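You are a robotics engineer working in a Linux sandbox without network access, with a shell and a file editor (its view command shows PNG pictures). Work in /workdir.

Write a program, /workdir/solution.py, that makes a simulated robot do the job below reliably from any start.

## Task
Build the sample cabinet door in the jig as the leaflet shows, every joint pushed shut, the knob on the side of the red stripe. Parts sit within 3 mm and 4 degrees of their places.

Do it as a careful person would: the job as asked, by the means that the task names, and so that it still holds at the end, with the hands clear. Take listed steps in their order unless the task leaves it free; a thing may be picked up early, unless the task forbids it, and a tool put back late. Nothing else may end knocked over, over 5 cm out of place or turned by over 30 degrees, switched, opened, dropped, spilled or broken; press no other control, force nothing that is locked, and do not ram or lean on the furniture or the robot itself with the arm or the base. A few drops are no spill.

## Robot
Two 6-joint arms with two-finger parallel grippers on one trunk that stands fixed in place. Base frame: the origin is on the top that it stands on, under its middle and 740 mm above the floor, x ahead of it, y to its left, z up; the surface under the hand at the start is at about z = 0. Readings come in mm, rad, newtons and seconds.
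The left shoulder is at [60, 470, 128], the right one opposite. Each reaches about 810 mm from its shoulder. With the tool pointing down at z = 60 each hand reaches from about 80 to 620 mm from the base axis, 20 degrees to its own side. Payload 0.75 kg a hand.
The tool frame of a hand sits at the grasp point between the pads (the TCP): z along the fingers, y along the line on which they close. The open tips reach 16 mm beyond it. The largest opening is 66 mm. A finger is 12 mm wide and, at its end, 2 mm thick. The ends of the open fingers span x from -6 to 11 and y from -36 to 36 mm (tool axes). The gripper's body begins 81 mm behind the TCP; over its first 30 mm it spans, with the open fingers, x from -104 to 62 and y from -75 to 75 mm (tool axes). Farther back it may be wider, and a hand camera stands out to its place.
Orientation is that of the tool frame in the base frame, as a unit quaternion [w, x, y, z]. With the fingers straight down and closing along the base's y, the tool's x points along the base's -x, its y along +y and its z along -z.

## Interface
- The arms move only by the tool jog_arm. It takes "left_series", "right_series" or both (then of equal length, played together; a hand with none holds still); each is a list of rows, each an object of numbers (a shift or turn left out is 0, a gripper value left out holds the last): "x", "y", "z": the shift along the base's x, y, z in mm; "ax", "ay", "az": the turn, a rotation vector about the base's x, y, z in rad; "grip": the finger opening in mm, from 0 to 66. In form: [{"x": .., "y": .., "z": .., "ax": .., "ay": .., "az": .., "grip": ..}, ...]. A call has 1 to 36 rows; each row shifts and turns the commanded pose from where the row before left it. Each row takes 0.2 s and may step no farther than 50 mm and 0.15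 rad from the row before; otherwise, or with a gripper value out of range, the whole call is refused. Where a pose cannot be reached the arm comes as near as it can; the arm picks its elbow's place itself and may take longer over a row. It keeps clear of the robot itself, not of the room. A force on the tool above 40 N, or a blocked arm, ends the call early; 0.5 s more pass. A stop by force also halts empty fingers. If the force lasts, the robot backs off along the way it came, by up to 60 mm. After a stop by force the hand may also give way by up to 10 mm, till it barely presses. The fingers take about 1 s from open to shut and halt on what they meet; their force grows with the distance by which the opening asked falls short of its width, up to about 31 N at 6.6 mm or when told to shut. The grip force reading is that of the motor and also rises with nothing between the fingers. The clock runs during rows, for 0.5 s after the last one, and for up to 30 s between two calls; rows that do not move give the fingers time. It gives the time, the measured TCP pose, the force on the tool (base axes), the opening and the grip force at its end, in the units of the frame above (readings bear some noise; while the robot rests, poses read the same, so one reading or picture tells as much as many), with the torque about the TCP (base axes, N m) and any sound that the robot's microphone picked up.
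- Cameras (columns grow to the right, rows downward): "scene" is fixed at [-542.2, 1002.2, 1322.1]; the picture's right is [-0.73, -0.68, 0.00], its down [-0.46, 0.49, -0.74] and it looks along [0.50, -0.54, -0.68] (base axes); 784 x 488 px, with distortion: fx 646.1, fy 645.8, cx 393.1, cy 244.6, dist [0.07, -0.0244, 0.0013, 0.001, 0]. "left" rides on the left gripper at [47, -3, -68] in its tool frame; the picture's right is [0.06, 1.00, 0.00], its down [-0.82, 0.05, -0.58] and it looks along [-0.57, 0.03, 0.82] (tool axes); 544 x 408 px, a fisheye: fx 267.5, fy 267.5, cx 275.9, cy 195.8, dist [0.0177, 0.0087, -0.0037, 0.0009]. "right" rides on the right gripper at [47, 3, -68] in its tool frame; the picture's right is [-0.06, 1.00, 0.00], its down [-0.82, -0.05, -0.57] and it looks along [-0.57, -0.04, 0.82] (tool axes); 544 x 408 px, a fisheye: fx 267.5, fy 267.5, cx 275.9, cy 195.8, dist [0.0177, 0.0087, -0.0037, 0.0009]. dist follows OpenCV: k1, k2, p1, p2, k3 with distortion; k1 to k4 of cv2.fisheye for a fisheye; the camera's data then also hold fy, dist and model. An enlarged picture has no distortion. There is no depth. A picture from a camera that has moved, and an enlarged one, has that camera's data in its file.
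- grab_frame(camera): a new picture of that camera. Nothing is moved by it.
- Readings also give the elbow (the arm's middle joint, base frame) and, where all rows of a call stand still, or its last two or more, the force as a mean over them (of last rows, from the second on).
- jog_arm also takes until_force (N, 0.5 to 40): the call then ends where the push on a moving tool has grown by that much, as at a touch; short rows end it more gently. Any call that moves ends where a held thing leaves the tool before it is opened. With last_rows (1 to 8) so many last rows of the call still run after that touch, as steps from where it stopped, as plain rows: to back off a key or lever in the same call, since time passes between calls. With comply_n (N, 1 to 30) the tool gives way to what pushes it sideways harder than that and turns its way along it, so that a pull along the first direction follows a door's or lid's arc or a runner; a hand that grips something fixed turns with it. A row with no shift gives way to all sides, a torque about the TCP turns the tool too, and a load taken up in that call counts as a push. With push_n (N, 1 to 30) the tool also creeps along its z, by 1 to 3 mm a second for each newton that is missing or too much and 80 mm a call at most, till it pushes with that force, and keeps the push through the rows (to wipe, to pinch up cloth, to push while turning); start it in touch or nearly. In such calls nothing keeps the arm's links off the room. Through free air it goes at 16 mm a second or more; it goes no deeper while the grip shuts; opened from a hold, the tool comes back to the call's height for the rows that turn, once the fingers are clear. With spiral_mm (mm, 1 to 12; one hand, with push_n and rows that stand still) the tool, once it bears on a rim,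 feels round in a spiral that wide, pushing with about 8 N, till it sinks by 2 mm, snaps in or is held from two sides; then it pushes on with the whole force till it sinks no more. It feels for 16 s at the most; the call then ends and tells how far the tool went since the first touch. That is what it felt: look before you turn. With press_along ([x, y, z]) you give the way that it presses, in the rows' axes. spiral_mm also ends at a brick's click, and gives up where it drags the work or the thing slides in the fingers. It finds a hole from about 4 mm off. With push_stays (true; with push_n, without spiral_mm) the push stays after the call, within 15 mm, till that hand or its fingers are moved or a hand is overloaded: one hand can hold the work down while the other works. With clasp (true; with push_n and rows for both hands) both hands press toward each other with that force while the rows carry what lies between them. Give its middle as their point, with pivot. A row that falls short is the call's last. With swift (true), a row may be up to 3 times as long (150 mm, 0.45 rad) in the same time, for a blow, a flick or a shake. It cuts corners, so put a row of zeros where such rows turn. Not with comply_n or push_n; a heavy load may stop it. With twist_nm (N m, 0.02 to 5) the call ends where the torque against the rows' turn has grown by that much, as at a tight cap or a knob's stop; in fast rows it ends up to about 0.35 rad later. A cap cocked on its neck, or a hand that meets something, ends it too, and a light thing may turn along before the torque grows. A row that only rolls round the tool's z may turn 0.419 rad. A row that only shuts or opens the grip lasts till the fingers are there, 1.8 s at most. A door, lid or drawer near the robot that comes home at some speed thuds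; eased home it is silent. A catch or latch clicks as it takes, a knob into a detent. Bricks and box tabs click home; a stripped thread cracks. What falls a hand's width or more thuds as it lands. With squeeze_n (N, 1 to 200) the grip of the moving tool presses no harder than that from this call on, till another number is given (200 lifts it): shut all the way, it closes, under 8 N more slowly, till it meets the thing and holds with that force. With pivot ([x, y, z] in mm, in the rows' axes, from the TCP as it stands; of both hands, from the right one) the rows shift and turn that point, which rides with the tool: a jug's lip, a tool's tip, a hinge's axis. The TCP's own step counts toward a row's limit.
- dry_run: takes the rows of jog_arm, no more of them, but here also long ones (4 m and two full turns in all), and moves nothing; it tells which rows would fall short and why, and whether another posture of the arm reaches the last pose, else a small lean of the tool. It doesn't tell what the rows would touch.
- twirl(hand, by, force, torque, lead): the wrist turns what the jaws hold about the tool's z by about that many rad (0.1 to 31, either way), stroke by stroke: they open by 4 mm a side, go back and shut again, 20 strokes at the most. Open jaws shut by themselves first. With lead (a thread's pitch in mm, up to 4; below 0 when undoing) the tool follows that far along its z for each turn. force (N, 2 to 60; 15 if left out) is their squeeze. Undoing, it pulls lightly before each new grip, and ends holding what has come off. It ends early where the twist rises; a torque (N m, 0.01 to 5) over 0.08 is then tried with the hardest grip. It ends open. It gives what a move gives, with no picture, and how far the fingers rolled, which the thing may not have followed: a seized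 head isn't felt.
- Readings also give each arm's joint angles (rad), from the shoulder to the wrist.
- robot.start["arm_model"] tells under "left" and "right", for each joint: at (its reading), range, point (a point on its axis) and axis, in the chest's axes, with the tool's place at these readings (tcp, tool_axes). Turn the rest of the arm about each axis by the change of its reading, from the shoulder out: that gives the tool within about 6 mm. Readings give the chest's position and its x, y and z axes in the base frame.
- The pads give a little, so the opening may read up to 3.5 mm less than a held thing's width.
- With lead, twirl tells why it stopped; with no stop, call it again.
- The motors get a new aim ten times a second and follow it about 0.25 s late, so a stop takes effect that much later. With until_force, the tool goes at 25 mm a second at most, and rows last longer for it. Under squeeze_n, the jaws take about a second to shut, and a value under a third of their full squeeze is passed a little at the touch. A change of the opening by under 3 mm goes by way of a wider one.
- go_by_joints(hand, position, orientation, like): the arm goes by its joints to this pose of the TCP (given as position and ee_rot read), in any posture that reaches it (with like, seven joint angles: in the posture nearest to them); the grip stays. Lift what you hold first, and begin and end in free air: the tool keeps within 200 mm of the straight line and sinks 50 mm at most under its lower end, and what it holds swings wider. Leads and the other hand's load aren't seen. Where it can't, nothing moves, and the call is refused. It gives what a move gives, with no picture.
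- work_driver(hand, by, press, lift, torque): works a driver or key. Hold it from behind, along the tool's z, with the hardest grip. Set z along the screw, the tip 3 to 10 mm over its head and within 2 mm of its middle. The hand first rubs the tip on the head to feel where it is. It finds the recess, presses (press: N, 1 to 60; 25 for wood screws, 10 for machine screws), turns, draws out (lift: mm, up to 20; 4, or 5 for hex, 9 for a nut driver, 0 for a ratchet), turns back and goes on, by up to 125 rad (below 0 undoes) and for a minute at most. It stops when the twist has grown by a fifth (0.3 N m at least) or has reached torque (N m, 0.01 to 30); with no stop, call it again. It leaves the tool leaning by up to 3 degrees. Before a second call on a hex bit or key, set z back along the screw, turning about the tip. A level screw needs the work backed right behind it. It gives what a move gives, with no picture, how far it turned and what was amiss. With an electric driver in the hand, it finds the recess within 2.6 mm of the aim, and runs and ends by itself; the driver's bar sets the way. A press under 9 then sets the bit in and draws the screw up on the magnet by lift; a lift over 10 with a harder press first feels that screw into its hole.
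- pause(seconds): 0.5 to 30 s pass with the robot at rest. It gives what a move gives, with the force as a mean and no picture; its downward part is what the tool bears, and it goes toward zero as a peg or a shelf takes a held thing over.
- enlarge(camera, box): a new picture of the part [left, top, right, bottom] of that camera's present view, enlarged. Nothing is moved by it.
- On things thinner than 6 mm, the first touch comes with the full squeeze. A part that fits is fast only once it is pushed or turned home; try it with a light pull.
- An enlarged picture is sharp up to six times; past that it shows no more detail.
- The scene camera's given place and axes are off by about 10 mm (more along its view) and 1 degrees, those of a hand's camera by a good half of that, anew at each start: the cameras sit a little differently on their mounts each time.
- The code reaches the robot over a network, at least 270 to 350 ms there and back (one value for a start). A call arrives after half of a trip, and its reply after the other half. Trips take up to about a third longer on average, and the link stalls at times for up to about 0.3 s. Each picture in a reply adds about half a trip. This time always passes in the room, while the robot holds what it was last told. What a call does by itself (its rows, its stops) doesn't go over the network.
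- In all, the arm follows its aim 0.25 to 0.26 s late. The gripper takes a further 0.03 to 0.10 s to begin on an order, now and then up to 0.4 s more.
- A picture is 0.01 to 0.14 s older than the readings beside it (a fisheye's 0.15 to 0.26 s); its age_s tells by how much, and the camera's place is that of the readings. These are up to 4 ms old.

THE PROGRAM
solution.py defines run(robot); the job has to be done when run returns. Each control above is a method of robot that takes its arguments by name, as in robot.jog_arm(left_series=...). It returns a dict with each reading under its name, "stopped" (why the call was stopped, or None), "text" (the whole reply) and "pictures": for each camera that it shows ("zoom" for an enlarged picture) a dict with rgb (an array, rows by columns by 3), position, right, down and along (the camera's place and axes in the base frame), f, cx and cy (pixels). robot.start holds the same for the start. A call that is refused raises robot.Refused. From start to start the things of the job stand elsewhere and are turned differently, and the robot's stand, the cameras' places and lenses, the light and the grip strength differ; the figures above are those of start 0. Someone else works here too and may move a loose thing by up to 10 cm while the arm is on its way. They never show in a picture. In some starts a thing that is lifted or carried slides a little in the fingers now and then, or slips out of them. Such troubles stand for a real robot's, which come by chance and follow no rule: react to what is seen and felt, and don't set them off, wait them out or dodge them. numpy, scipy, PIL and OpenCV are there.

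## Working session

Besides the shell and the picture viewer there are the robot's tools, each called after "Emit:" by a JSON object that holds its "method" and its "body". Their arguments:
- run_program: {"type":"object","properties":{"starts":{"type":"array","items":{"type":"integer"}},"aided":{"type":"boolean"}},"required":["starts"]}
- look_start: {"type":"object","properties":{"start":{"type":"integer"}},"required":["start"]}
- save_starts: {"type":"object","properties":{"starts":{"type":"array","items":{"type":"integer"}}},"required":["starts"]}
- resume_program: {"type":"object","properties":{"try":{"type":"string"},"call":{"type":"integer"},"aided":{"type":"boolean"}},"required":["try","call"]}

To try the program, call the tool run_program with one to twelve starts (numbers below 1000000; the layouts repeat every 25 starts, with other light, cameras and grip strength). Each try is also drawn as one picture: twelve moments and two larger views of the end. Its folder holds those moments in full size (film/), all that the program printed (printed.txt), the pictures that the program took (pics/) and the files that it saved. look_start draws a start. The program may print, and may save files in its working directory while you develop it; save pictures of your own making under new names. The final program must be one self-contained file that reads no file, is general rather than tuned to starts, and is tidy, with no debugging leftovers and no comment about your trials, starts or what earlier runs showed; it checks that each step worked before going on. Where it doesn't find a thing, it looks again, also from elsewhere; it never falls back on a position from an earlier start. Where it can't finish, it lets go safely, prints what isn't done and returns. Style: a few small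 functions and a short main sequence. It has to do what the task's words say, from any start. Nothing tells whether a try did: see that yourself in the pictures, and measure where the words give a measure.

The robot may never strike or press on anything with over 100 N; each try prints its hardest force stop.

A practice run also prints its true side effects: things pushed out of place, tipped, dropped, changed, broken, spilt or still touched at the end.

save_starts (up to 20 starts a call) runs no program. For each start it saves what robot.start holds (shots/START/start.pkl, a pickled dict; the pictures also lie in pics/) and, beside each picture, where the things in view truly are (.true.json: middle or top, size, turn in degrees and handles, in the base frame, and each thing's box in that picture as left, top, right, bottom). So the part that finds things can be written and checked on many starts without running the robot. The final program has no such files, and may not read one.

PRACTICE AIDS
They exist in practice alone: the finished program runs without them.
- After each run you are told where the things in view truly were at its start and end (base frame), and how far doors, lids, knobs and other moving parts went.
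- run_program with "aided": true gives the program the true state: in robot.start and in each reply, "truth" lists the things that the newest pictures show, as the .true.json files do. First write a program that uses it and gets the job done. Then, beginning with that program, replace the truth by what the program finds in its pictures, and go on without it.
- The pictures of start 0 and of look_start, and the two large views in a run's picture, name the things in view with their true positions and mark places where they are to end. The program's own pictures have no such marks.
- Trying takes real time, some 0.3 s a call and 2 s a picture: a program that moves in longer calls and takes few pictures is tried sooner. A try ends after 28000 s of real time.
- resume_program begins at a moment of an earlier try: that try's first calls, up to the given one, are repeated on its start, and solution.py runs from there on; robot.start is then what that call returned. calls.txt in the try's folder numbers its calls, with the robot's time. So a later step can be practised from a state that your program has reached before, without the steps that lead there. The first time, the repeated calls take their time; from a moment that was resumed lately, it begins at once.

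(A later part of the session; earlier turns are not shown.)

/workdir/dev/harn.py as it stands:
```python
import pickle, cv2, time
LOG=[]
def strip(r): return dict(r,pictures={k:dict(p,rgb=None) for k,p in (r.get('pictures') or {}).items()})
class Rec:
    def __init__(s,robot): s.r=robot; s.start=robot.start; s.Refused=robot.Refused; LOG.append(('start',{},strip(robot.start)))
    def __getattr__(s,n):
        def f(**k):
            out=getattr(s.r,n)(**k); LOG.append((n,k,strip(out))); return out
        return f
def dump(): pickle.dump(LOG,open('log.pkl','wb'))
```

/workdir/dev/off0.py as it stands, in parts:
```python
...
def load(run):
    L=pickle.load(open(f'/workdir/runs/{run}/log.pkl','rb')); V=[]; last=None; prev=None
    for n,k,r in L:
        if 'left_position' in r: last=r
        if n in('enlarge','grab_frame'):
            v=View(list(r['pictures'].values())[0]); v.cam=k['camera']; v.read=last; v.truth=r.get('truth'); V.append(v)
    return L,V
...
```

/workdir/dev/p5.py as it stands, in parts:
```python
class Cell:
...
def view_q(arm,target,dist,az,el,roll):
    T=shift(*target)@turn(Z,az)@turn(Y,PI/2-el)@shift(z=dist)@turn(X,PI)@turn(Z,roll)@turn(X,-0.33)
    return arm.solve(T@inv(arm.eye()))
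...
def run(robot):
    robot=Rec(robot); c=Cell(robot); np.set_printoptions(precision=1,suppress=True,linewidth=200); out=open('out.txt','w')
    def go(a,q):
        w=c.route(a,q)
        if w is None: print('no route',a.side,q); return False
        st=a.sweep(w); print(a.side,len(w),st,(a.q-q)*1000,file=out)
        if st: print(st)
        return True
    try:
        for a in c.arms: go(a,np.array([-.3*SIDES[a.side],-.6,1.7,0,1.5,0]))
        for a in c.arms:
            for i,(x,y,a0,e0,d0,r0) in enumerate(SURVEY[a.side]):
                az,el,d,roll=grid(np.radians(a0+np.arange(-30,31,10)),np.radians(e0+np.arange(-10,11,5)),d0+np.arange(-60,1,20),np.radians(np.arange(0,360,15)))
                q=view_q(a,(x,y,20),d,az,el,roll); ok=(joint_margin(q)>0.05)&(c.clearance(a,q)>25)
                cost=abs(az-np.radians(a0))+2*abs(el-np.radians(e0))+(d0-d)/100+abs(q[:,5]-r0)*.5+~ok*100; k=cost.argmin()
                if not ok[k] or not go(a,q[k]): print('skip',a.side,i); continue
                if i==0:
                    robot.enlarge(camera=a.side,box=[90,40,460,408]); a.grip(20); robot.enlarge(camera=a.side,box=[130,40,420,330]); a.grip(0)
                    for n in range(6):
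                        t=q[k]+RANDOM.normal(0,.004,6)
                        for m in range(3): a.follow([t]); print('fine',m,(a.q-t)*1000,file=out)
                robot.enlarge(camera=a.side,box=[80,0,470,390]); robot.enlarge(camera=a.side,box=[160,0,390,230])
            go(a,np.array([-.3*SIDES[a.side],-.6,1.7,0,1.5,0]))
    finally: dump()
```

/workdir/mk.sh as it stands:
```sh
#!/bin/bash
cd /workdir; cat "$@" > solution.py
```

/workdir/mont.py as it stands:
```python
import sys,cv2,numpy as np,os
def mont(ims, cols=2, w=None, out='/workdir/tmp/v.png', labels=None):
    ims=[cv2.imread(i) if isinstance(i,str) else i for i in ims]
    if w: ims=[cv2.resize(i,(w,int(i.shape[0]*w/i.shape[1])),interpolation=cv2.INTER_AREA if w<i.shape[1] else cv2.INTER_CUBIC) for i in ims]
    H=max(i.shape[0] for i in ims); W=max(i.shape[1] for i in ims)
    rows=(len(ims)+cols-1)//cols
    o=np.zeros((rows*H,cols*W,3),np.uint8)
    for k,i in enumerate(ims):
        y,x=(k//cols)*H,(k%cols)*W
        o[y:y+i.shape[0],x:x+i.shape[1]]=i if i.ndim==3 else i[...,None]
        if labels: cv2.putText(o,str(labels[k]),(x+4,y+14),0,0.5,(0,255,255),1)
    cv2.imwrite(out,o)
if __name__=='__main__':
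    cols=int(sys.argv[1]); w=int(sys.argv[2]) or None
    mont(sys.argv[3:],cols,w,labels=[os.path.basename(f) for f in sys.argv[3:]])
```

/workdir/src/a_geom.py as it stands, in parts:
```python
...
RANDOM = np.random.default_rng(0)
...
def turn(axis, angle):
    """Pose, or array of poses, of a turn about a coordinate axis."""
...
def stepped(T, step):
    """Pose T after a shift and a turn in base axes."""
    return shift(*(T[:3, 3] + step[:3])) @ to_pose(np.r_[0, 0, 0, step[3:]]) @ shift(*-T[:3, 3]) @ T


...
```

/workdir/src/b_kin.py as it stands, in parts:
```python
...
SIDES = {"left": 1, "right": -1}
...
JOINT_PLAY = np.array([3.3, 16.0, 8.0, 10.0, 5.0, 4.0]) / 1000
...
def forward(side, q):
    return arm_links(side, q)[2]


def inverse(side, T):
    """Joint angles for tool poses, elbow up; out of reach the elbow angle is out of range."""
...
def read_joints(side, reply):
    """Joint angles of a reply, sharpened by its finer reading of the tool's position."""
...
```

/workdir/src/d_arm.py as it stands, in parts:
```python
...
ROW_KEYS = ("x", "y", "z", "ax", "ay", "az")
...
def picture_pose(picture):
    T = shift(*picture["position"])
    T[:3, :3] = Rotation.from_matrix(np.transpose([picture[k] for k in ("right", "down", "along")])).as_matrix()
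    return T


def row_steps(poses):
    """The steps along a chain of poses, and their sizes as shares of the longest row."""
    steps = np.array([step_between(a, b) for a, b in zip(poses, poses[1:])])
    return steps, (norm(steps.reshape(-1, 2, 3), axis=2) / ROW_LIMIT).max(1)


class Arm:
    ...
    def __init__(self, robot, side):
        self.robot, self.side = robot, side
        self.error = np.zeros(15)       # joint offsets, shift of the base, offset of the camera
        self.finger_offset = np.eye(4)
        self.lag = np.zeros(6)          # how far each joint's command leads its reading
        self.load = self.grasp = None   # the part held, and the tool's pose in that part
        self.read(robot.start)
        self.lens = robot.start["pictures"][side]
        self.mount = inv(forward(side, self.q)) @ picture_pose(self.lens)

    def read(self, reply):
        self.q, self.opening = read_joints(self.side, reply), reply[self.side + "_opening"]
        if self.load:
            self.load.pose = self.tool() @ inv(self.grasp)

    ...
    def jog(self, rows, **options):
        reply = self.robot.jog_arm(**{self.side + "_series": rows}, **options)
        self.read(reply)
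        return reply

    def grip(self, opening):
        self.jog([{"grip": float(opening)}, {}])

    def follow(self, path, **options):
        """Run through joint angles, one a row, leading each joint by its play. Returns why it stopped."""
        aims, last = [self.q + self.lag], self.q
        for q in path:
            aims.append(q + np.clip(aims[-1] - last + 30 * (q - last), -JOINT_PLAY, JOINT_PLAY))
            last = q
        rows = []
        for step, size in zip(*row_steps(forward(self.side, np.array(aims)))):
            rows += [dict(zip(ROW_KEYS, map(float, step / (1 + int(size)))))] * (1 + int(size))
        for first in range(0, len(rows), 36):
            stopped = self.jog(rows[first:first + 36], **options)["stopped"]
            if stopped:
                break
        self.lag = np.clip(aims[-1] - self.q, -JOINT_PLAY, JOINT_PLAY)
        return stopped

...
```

```bash
cd /workdir && cat runs/008_start25/out.txt; cat runs/008_start25/printed.txt; ls runs/008_start25/pics/*.png | wc -l; python3 mont.py 6 300 runs/008_start25/pics/*zoom.png
```

```text
left 1 None [ 25.2   1.6  -9.7 -12.6   9.2  21. ]
right 1 None [-36.2   1.9 -25.5  29.8  16.8 -33. ]
left 1 None [  1.2  24.9 -17.9  -1.9  17.7   6. ]
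fine 0 [  5.4  15.  -11.8 -22.1   2.5   2.6]
fine 1 [ 5.8 -1.4 -0.9 -7.8  0.6  0.6]
fine 2 [-3.5  5.1  7.8  6.  -4.3 -2.4]
fine 0 [  1.8   3.9  -1.1 -13.9   4.8  10.9]
fine 1 [ 1.3 -1.  -0.2  0.8  1.4  6.9]
fine 2 [ -2.7   9.9   0.8 -11.3  -1.5  -7.1]
fine 0 [ 1.9 -1.1 -0.4 -2.3  2.6  1.3]
fine 1 [ -4.2   4.4   1.3   7.7  -1.9 -10.7]
fine 2 [-3.6  2.2 -2.1 -9.   2.7 -1.7]
fine 0 [-0.9  0.4  7.2  3.4 -5.5  2.6]
fine 1 [-0.4  0.6  3.1 -3.3  0.6 -6.4]
fine 2 [-1.2 -3.2 -0.9  8.2 -0.1 -2.4]
fine 0 [ 2.6 -5.9 -2.  -8.8 -1.6  5.2]
fine 1 [3.4 3.8 0.4 3.7 4.6 1.2]
fine 2 [ -0.7  -4.6   0.8 -12.4  -1.4  -0.8]
fine 0 [ 1.9  4.1 -1.5  0.7  4.6  5.6]
fine 1 [ -3.4  -1.6  -0.3 -11.4   1.5  -1.4]
fine 2 [-0.5  2.2  2.6  2.5 -2.3  4.6]
left 1 None [-13.6  29.4 -29.2  19.9  46.2  -8.2]
left 1 None [ -3.5  25.8 -15.6  -9.1  -0.3 -18.9]
left 1 None [  2.4  30.3 -31.4  -2.1  29.5  22.9]
left 1 None [ -4.4  30.  -24.   -0.6  29.9  -5.8]
left 1 None [  7.   17.6 -11.8   3.4   7.5   1.3]
left 1 None [  4.4  20.6  -0.3 -13.5  12.1  -8.1]
left 1 None [ -7.9  33.8 -25.3  16.8  18.7   0.1]
left 1 None [-33.4   2.6   4.8  34.7   1.1 -26. ]
right 1 None [ -5.6  21.  -10.9  -1.8  18.2  -8.9]
fine 0 [ -0.1  18.1 -11.1  11.5   6.6   1. ]
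fine 1 [-1.4 -2.8  4.3 -1.1 -5.1 -1. ]
fine 2 [ 0.9 -1.3  5.7 11.5 -3.3  2. ]
fine 0 [-1.6 -0.3  4.5 -0.5 -2.1 -7.8]
fine 1 [ 0.4  3.  -5.   8.   4.3 -4.8]
fine 2 [ 0.3 -0.9 -3.5 -1.9 -4.2  7.2]
fine 0 [-2.2  1.2 -1.5  1.2 -1.4 -1.5]
fine 1 [ 3.6 -1.7  0.9 -2.8  0.8  0.5]
fine 2 [ 3.3  0.6  1.1 10.  -5.1  0.5]
fine 0 [ 0.1  4.9 -8.2 -3.4  6.8  0.7]
fine 1 [-1.3 -3.  -6.7 12.9  1.4 -3.3]
fine 2 [ 1.7 -2.5  0.3 -6.6 -1.4  3.7]
fine 0 [-1.3  0.   0.4 12.3  2.1  1.1]
fine 1 [ 0.  -3.5  0.3  3.5 -2.7 -9.9]
fine 2 [ 1.7 -3.4  0.3 -6.6  0.3  4.1]
fine 0 [  4.3   1.4   4.8 -10.9   0.6   2.4]
fine 1 [-1.   1.2  0.8 10.3 -4.  -8.6]
fine 2 [ 1.  -4.  -0.4 -5.6 -3.4 -2.6]
right 1 None [  5.7  31.  -40.4   3.8  59.2  10. ]
right 1 None [  6.6  29.1 -15.5   8.2   2.8  24.1]
right 1 None [ -7.7  27.8 -17.5  -0.2  11.1 -22.7]
right 1 None [ 13.5   6.  -19.4  -0.8  32.8  -0.7]
right 1 None [-11.5  26.3 -32.5  11.8  37.6   5.9]
right 1 None [ -7.1  15.  -15.4  -0.1  27.4   3. ]
35
```

View /workdir/tmp/v.png

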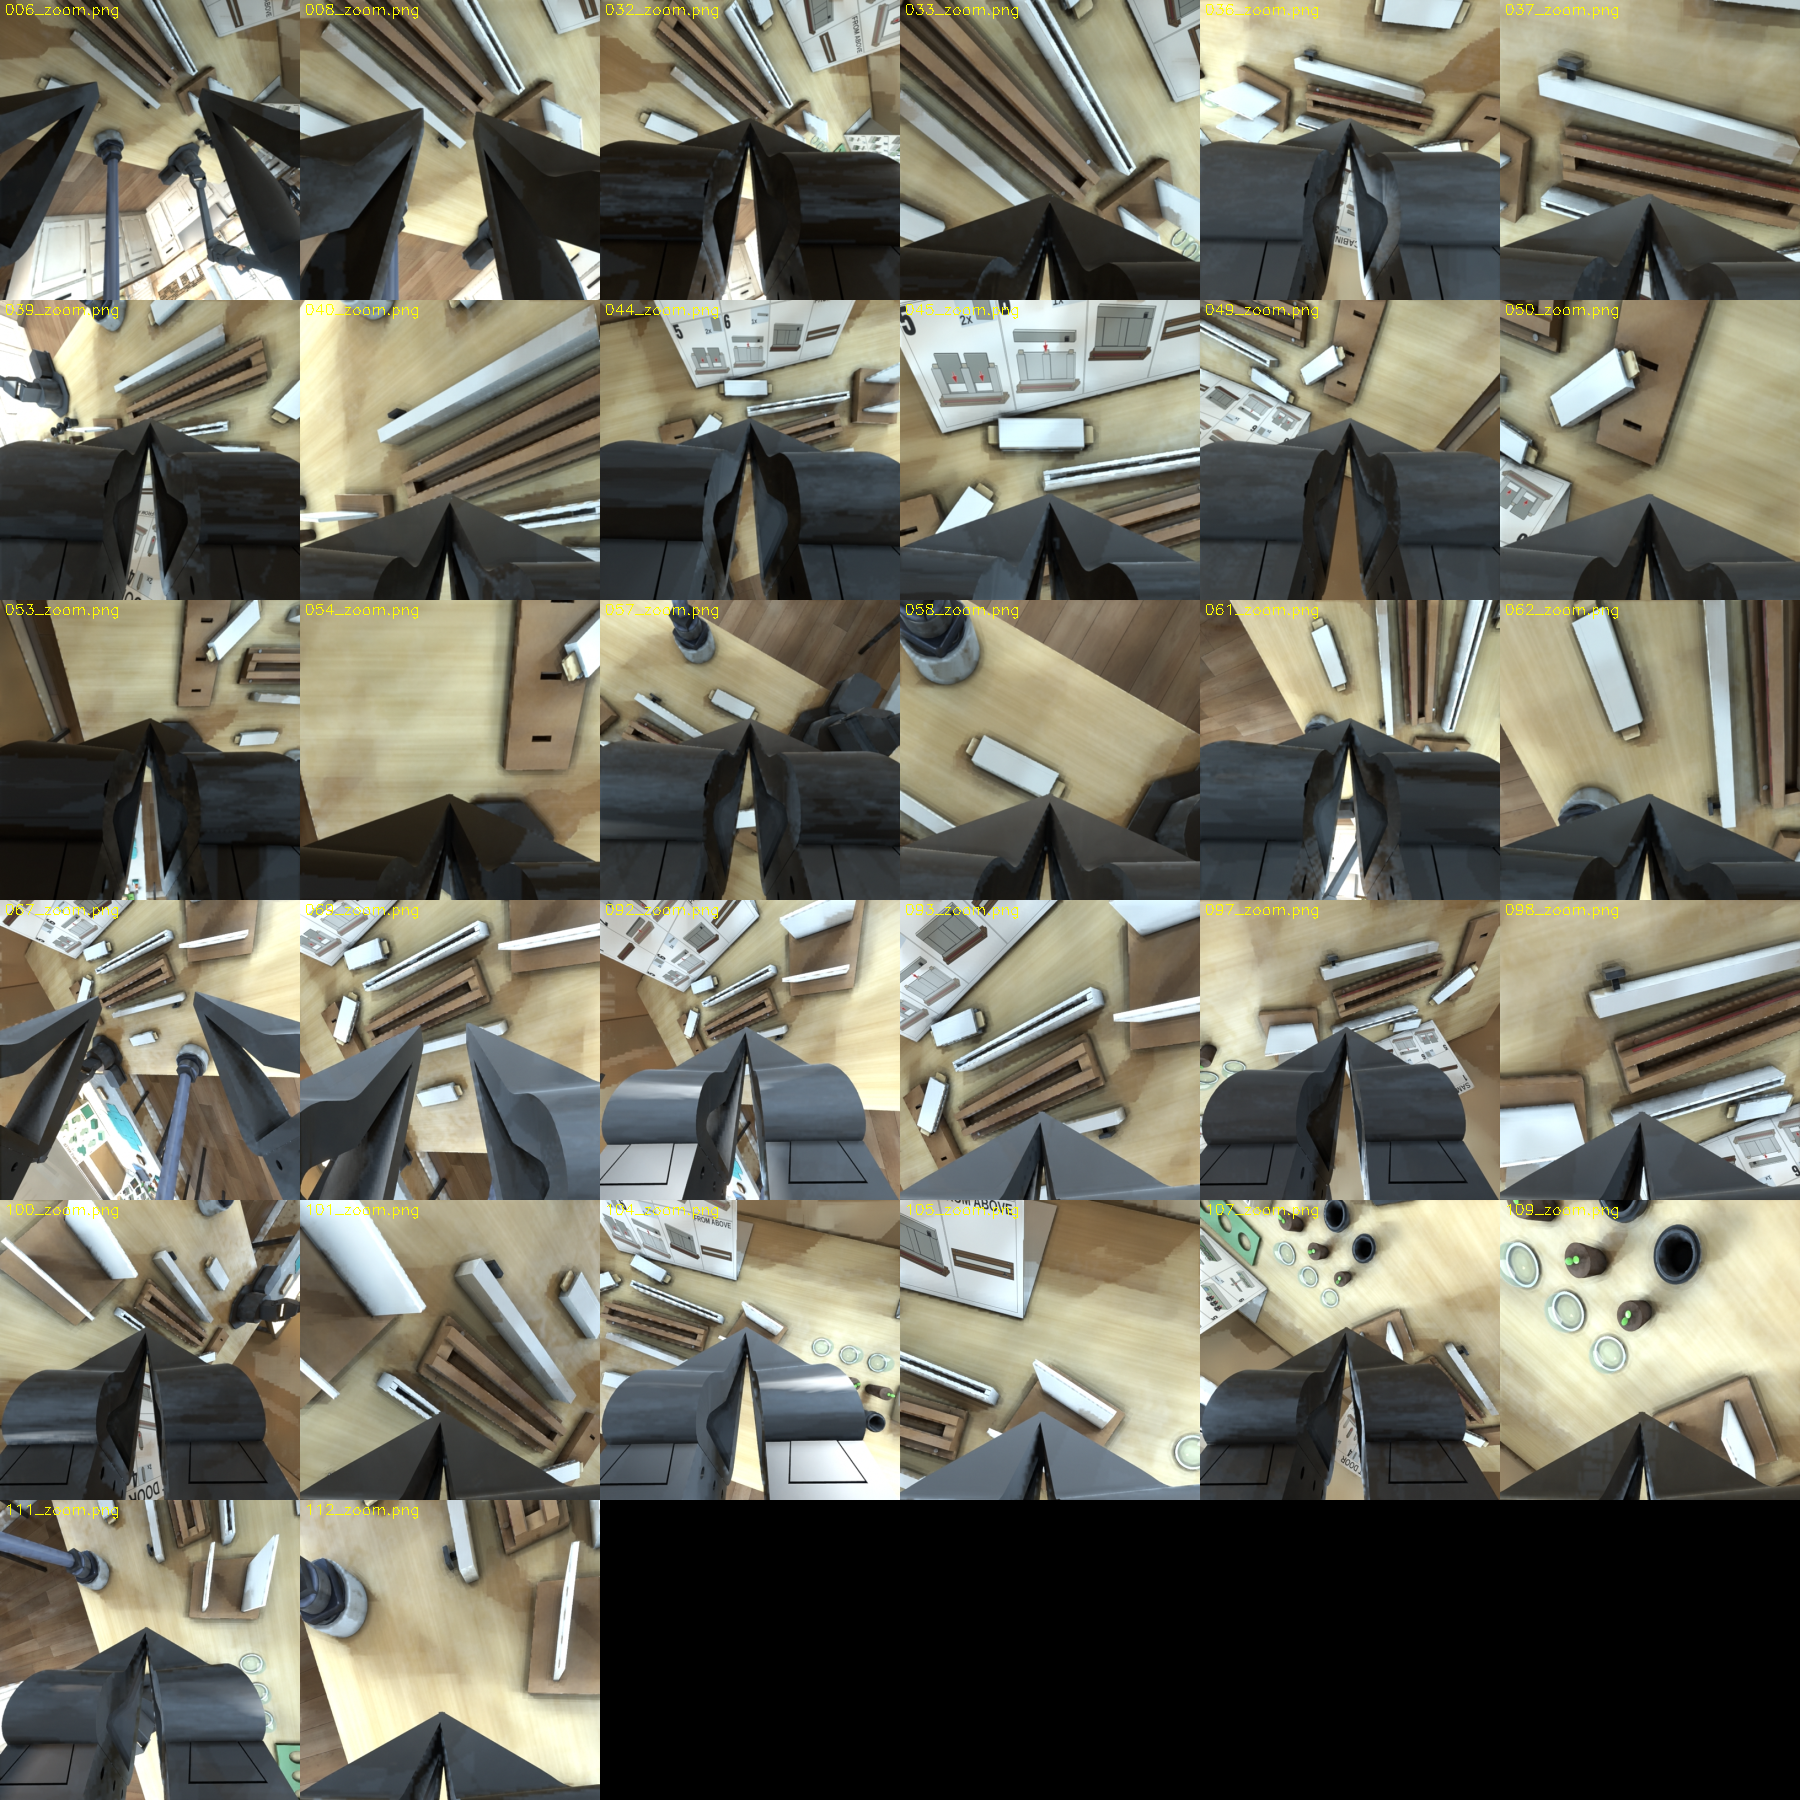

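```bash
cd /workdir && cat > dev/lib.py <<'E'
import pickle,time,sys,glob,json,os
sys.path.insert(0,'/workdir')
for f in sorted(glob.glob('/workdir/src/*.py')): exec(compile(open(f).read(),f,'exec'))
from mont import mont
np.set_printoptions(precision=2,suppress=True,linewidth=200)
def loadlog(run):
    d=glob.glob(f'/workdir/runs/{run}*')[0]; L=pickle.load(open(d+'/log.pkl','rb')); F=sorted(glob.glob(d+'/pics/*zoom.png')); i=0
    for n,k,r in L:
        if n=='enlarge' and i<len(F): r['pictures']['zoom']['file']=F[i]; i+=1
    return L
def rgb(p):
    if p['rgb'] is None: p['rgb']=np.ascontiguousarray(cv2.imread(p['file'])[:,:,::-1])
    return p
E
cat > tmp/t2.py <<'E'
exec(open('/workdir/dev/lib.py').read())
np.set_printoptions(precision=0)
L=loadlog('008'); h='left'; q=read_joints(h,L[0][2]); A=forward(h,q)
for n,k,r in L:
    if n=='jog_arm' and h+'_series' in k:
        B=forward(h,q)
        for row in k[h+'_series']:
            s=np.array([row.get(x,0) for x in ROW_KEYS],float); A=stepped(A,s); B=stepped(B,s)
        q0=q; q=read_joints(h,r); print(len(k[h+'_series']),r['time_s'],'persist',(inverse(h,A)-q)*1000,'reset',(inverse(h,B)-q)*1000,'moved',(q-q0)*1000)
print(L[1][2]['text'])
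E
python3 tmp/t2.py
```

```text
7 2.2 persist [-22. -18.  18.  23. -14. -17.] reset [-22. -18.  18.  23. -14. -17.] moved [ 577. -550.  388.  -10. -386.  871.]
20 11.0 persist [ -8.  -7.  17.  13. -34.  -2.] reset [ -9.   7.  -0.  26. -18.  -8.] moved [-687.  291. -132.   81.  -38. 1470.]
2 13.4 persist [ -8. -11.  18.  11. -34.  -7.] reset [ 0. -4.  2. -2.  0. -5.] moved [-0.  4. -2.  2. -0.  5.]
2 15.5 persist [ -6. -11.  20.   9. -34.  -5.] reset [ 2. -1.  1. -2. -0.  2.] moved [-2.  1. -1.  2.  0. -2.]
1 16.5 persist [ -6. -34.  32.  12. -37. -10.] reset [  1. -22.  12.   2.  -3.  -4.] moved [  6. -15.  12. -23. -17.  -5.]
1 17.7 persist [-13. -32.  33.  20. -37. -11.] reset [-7.  1.  1.  8. -1. -1.] moved [  0. -16.  11.  14.  -2.  -2.]
1 18.9 persist [ -9.  -6.  25.  13. -33.  -8.] reset [ 3. 26. -8. -6.  5.  2.] moved [-9.  6.  9. 14. -5. -3.]
1 20.0 persist [ -8. -34.  18.  13. -33. -13.] reset [  1. -26.  -8.  -0.   1.  -5.] moved [ 10.   3. -14. -25.   9.  12.]
1 21.1 persist [-14. -32.  33.  19. -39. -21.] reset [-6.  1. 15.  5. -7. -7.] moved [-0. -5.  1. 15. -3. -4.]
1 22.2 persist [-11. -11.  32.  11. -37. -13.] reset [ 3. 21. -1. -8.  2.  7.] moved [ -4.  11.   1. -12.  -3. -14.]
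1 23.3 persist [-16. -32.  18.  22. -32. -14.] reset [ -5. -20. -16.  11.   6.  -0.] moved [-10. -16.  -3.  11.   4.   7.]
1 24.4 persist [-11.  -6.  29.  14. -37. -10.] reset [ 4. 28. 11. -8. -5.  4.] moved [ -6.   5.   2.  10.  -4. -12.]
1 25.5 persist [ -6. -36.  19.  11. -32.  -8.] reset [  6. -29. -11.  -3.   6.   1.] moved [  1.  -2.  -3. -17.   5.   9.]
1 26.6 persist [ -4.  -4.  26.  18. -33. -10.] reset [ 1. 33.  5.  8. -1. -3.] moved [14.  3. 14. 21. -9.  7.]
1 27.7 persist [ -4. -17.  14.   5. -30. -10.] reset [  0. -12. -12. -13.   4.   0.] moved [ 0.  0. -4. -7.  6. -9.]
1 28.8 persist [ -3. -32.  15.  14. -39.  -6.] reset [  1. -16.   1.   9.  -9.   4.] moved [-1. -4. -4. 11. -1.  4.]
1 30.0 persist [ -6. -30.  16.  11. -28. -11.] reset [-3.  2.  1. -3. 11. -5.] moved [  6.  -6.  -4. -26.  -1.   7.]
1 31.1 persist [-13.  -8.  30.  18. -32. -15.] reset [-7. 23. 13.  7. -4. -4.] moved [ 1. 10.  2. 13.  6. -4.]
1 32.1 persist [-13. -31.  16.  15. -36. -14.] reset [  1. -23. -15.  -4.  -4.   1.] moved [ -4.  -8.   0. -16.  -6.  -2.]
1 33.2 persist [-15.  -8.  31.  21. -32. -12.] reset [-3. 24. 15.  7.  4.  1.] moved [-5.  7.  0. 19.  9.  7.]
1 34.3 persist [-12. -34.  32.  14. -39. -14.] reset [  3. -26.  -0.  -8.  -7.  -1.] moved [ -5.  -6.   1. -12.  -3.  -7.]
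1 35.4 persist [ -7.  -6.  29.  19. -36. -11.] reset [ 4. 29. -3.  6.  3.  2.] moved [ 3.  4.  3. 14. -4.  6.]
24 42.4 persist [  5.  10. -12.  -7.   1.   2.] reset [ -8.  -5. -10.   7.  -2.  -9.] moved [ -363.   240.  -138.    89.   115. -2879.]
11 46.7 persist [ -4.  10. -21.   6.   7.   9.] reset [-0. -7.  5. 12. -4. 23.] moved [ 882.  506. -548. -771.  470. 1189.]
34 55.6 persist [  2. -32.  34.  -1. -46.   2.] reset [ -7. -37.  40.  13. -43. -25.] moved [-339. -801.  836.  843. -791. 2869.]
36 64.9 persist [-7.  1.  1.  7. -2. -9.] reset [  1. -24.  37. -12. -52.  -6.] moved [ 1005.   254.  -395.  -402.   681. -2719.]
1 66.0 persist [-11.  -0.   3.  12.  -4.  -9.] reset [-4. -1.  2.  5. -2.  1.] moved [ 20.   5.  -8. -12.  12. -40.]
27 73.5 persist [ 14. -29.  29. -19. -24.   1.] reset [ 11. -31.  27.  -9. -26.   2.] moved [  258.  -328.   307.   126.   -56. -2520.]
26 80.8 persist [-5.  9. 14. -8. -2. 12.] reset [-8.  6. -0. 17. -1. 21.] moved [-1037.   172.    33.  -486.   138.  1422.]
23 87.7 persist [-12. -10.  17.  20. -25.   6.] reset [  6. -10.   1.  -6. -12.   2.] moved [-636.  432. -675.  443.   19. 1876.]
17 93.2 persist [-20. -11.  13.  25.  -9. -27.] reset [ 26.  -9.   7. -23.  -5.   9.] moved [ 844. -745.  714.  131. -539. -715.]
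time_s: 2.2
left_position: [299.3, 399.8, 376.5]
left_ee_rot: [0.264, 0.143, 0.953, -0.04]
left_force: [5.3, -3.6, 9.4]
left_moment: [0.17, 0.33, 0.04]
left_opening: 65.9
left_finger_force: 0.0
left_joint angles: [0.274, -0.599, 0.0, 1.691, 0.012, 1.51, -0.021]
left_elbow: [-55.2, 503.7, 408.6]
right_position: [285.9, -50.1, 251.5]
right_ee_rot: [-0.004, -0.001, 1.0, -0.005]
right_force: [6.1, 11.0, 8.6]
right_moment: [-0.24, 0.13, 0.0]
right_opening: 66.1
right_finger_force: 0.1
right_joint angles: [1.077, 0.48, 0.0, 0.805, 0.002, 1.869, 1.075]
right_elbow: [151.3, -300.4, 368.3]
left joints allow a turn about the tool's z of: [2.967, -2.967]
chest position: [-0.0, -0.0, 128.1]
chest axes: [[1.0, 0.0, 0.0], [0.0, 1.0, 0.0], [0.0, 0.0, 1.0]]
```

```bash
cd /workdir && cat > tmp/t3.py <<'E'
exec(open('/workdir/dev/lib.py').read())
for s in range(0,25,2):
    st=pickle.load(open(f'/workdir/shots/{s}/start.pkl','rb')); o=[]
    for h in SIDES:
        p=st['pictures'][h]; M=inv(forward(h,read_joints(h,st)))@picture_pose(p); o+=[p['rgb'].shape[:2],p['f'],p['cx'],p['cy'],p.get('model'),M[:3,3],M[:3,2]]
    print(s,*o)
L=loadlog('008')
print([ (k['camera'],k['box'],[r['pictures']['zoom'][x] for x in('f','cx','cy')]) for n,k,r in L if n=='enlarge'][:4])
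print({h:[L[0][2]['pictures'][h][x] for x in('f','cx','cy','model')] for h in SIDES},[ (k['camera'],k['box'],[r['pictures']['zoom'][x] for x in('f','cx','cy')]) for n,k,r in L if n=='enlarge'][-2:])
print([r for n,k,r in L if n=='enlarge'][-1]['text'][:600])
E
python3 tmp/t3.py
```

```text
0 (408, 544) 267.5 275.9 195.8 fisheye [ 48.07  -3.62 -68.98] [-0.57  0.03  0.82] (408, 544) 267.5 275.9 195.8 fisheye [ 47.13   3.12 -67.98] [-0.58 -0.04  0.82]
2 (408, 544) 267.5 275.9 195.8 fisheye [ 47.78  -1.6  -68.83] [-0.57  0.04  0.82] (408, 544) 267.5 275.9 195.8 fisheye [ 46.83   2.77 -67.94] [-0.57 -0.03  0.82]
4 (408, 544) 267.5 275.9 195.8 fisheye [ 46.48  -4.53 -68.76] [-0.58  0.03  0.82] (408, 544) 267.5 275.9 195.8 fisheye [ 46.9    2.9  -67.88] [-0.58 -0.04  0.82]
6 (408, 544) 267.5 275.9 195.8 fisheye [ 45.42  -3.07 -69.09] [-0.57  0.03  0.82] (408, 544) 267.5 275.9 195.8 fisheye [ 47.08   2.89 -67.92] [-0.57 -0.04  0.82]
8 (408, 544) 267.5 275.9 195.8 fisheye [ 47.49  -1.49 -68.89] [-0.57  0.03  0.82] (408, 544) 267.5 275.9 195.8 fisheye [ 47.27   2.88 -67.87] [-0.57 -0.04  0.82]
10 (408, 544) 267.5 275.9 195.8 fisheye [ 48.38  -1.17 -68.25] [-0.57  0.04  0.82] (408, 544) 267.5 275.9 195.8 fisheye [ 47.03   2.69 -67.79] [-0.57 -0.03  0.82]
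12 (408, 544) 267.5 275.9 195.8 fisheye [ 45.72  -3.28 -68.79] [-0.57  0.03  0.82] (408, 544) 267.5 275.9 195.8 fisheye [ 47.     3.04 -67.88] [-0.57 -0.03  0.82]
14 (408, 544) 267.5 275.9 195.8 fisheye [ 46.28  -4.35 -69.28] [-0.57  0.03  0.82] (408, 544) 267.5 275.9 195.8 fisheye [ 47.34   3.05 -67.63] [-0.57 -0.03  0.82]
16 (408, 544) 267.5 275.9 195.8 fisheye [ 48.13  -1.69 -69.15] [-0.58  0.04  0.82] (408, 544) 267.5 275.9 195.8 fisheye [ 47.01   2.68 -67.99] [-0.58 -0.03  0.82]
18 (408, 544) 267.5 275.9 195.8 fisheye [ 45.07  -3.83 -69.06] [-0.57  0.03  0.82] (408, 544) 267.5 275.9 195.8 fisheye [ 47.23   3.   -67.43] [-0.58 -0.04  0.82]
20 (408, 544) 267.5 275.9 195.8 fisheye [ 46.12  -1.42 -69.01] [-0.57  0.03  0.82] (408, 544) 267.5 275.9 195.8 fisheye [ 47.38   2.57 -67.82] [-0.57 -0.04  0.82]
22 (408, 544) 267.5 275.9 195.8 fisheye [ 47.38  -4.41 -68.9 ] [-0.57  0.04  0.82] (408, 544) 267.5 275.9 195.8 fisheye [ 46.87   2.7  -67.4 ] [-0.57 -0.03  0.82]
24 (408, 544) 267.5 275.9 195.8 fisheye [ 48.41  -2.85 -68.75] [-0.58  0.04  0.82] (408, 544) 267.5 275.9 195.8 fisheye [ 46.88   2.81 -67.89] [-0.58 -0.03  0.82]
[('left', [90, 40, 460, 408], [250.4, 273.8, 214.8]), ('left', [130, 40, 420, 330], [399.5, 273.9, 296.4]), ('left', [80, 0, 470, 390], [242.7, 273.8, 273.6]), ('left', [160, 0, 390, 230], [485.4, 274.3, 470.6])]
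{'left': [267.5, 275.9, 195.8, 'fisheye'], 'right': [267.5, 275.9, 195.8, 'fisheye']} [('right', [80, 0, 470, 390], [242.7, 273.8, 273.6]), ('right', [160, 0, 390, 230], [485.4, 274.3, 470.6])]
1.81 times; it has an f, cx and cy of its own
```

```bash
cd /workdir && python3 - <<'E'
import re
s=open('src/d_arm.py').read()
s=s.replace('''        self.lag = np.zeros(6)          # how far each joint's command leads its reading
''','''        self.sag = np.zeros(6)          # lead of each joint's command at the middle of its play
''')
s=s.replace('''        self.lens = robot.start''','''        self.aim = self.q
        self.lens = robot.start''')
old=s[s.index('        aims, last = [self.q + self.lag], self.q'):s.index('        rows = []')]
s=s.replace(old,'''        aims, last = [self.aim], self.q
        for q in path:
            lead = aims[-1] - last + 30 * (q - last)
            aims.append(q + np.clip(lead, self.sag - JOINT_PLAY, self.sag + JOINT_PLAY))
            last = q
''')
s=s.replace('''        self.lag = np.clip(aims[-1] - self.q, -JOINT_PLAY, JOINT_PLAY)
''','''        self.aim = self.q + self.sag if stopped else aims[-1]
        lead = self.aim - self.q
        self.sag = np.clip(self.sag, lead - JOINT_PLAY, lead + JOINT_PLAY)
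''')
open('src/d_arm.py','w').write(s)
s=open('dev/p5.py').read()
old=s[s.index("                if i==0:"):s.index("            go(a,np.array([-.3*SIDES[a.side],-.6,1.7,0,1.5,0]))\n    finally")]
s=s.replace(old,'''                a.follow([q[k]]); print('  again',(a.q-q[k])*1000,file=out)
                if i==0:
                    robot.enlarge(camera=a.side,box=[130,40,420,330]); a.grip(20); robot.enlarge(camera=a.side,box=[130,40,420,330]); a.grip(66)
                robot.enlarge(camera=a.side,box=[95,0,455,360])
                if i<3: robot.enlarge(camera=a.side,box=[160,0,390,230])
                if i==2:
                    for n in range(12):
                        t=q[k]+RANDOM.normal(0,.004,6); rows=[1,3,6][n%3]
                        for m in range(3):
                            aim=t+np.clip(a.aim-a.q+30*(t-a.q),a.sag-JOINT_PLAY,a.sag+JOINT_PLAY); q0=a.q
                            st=row_steps(forward(a.side,np.array([a.aim,aim])))[0][0]/rows
                            a.jog([dict(zip(ROW_KEYS,map(float,st)))]*rows); a.aim=aim; a.sag=np.clip(a.sag,aim-a.q-JOINT_PLAY,aim-a.q+JOINT_PLAY)
                            print('fine',a.side,rows,m,*np.r_[t-q0,a.q-t,aim-a.q].round(4)*1000,file=out)
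''')
s=s.replace("@turn(X,-0.33)","@turn(X,-0.36)")
open('dev/p5.py','w').write(s)
E
./mk.sh src/{a_geom,b_kin,c_shapes,d_arm}.py dev/harn.py dev/p5.py
```

```text
(no output)
```

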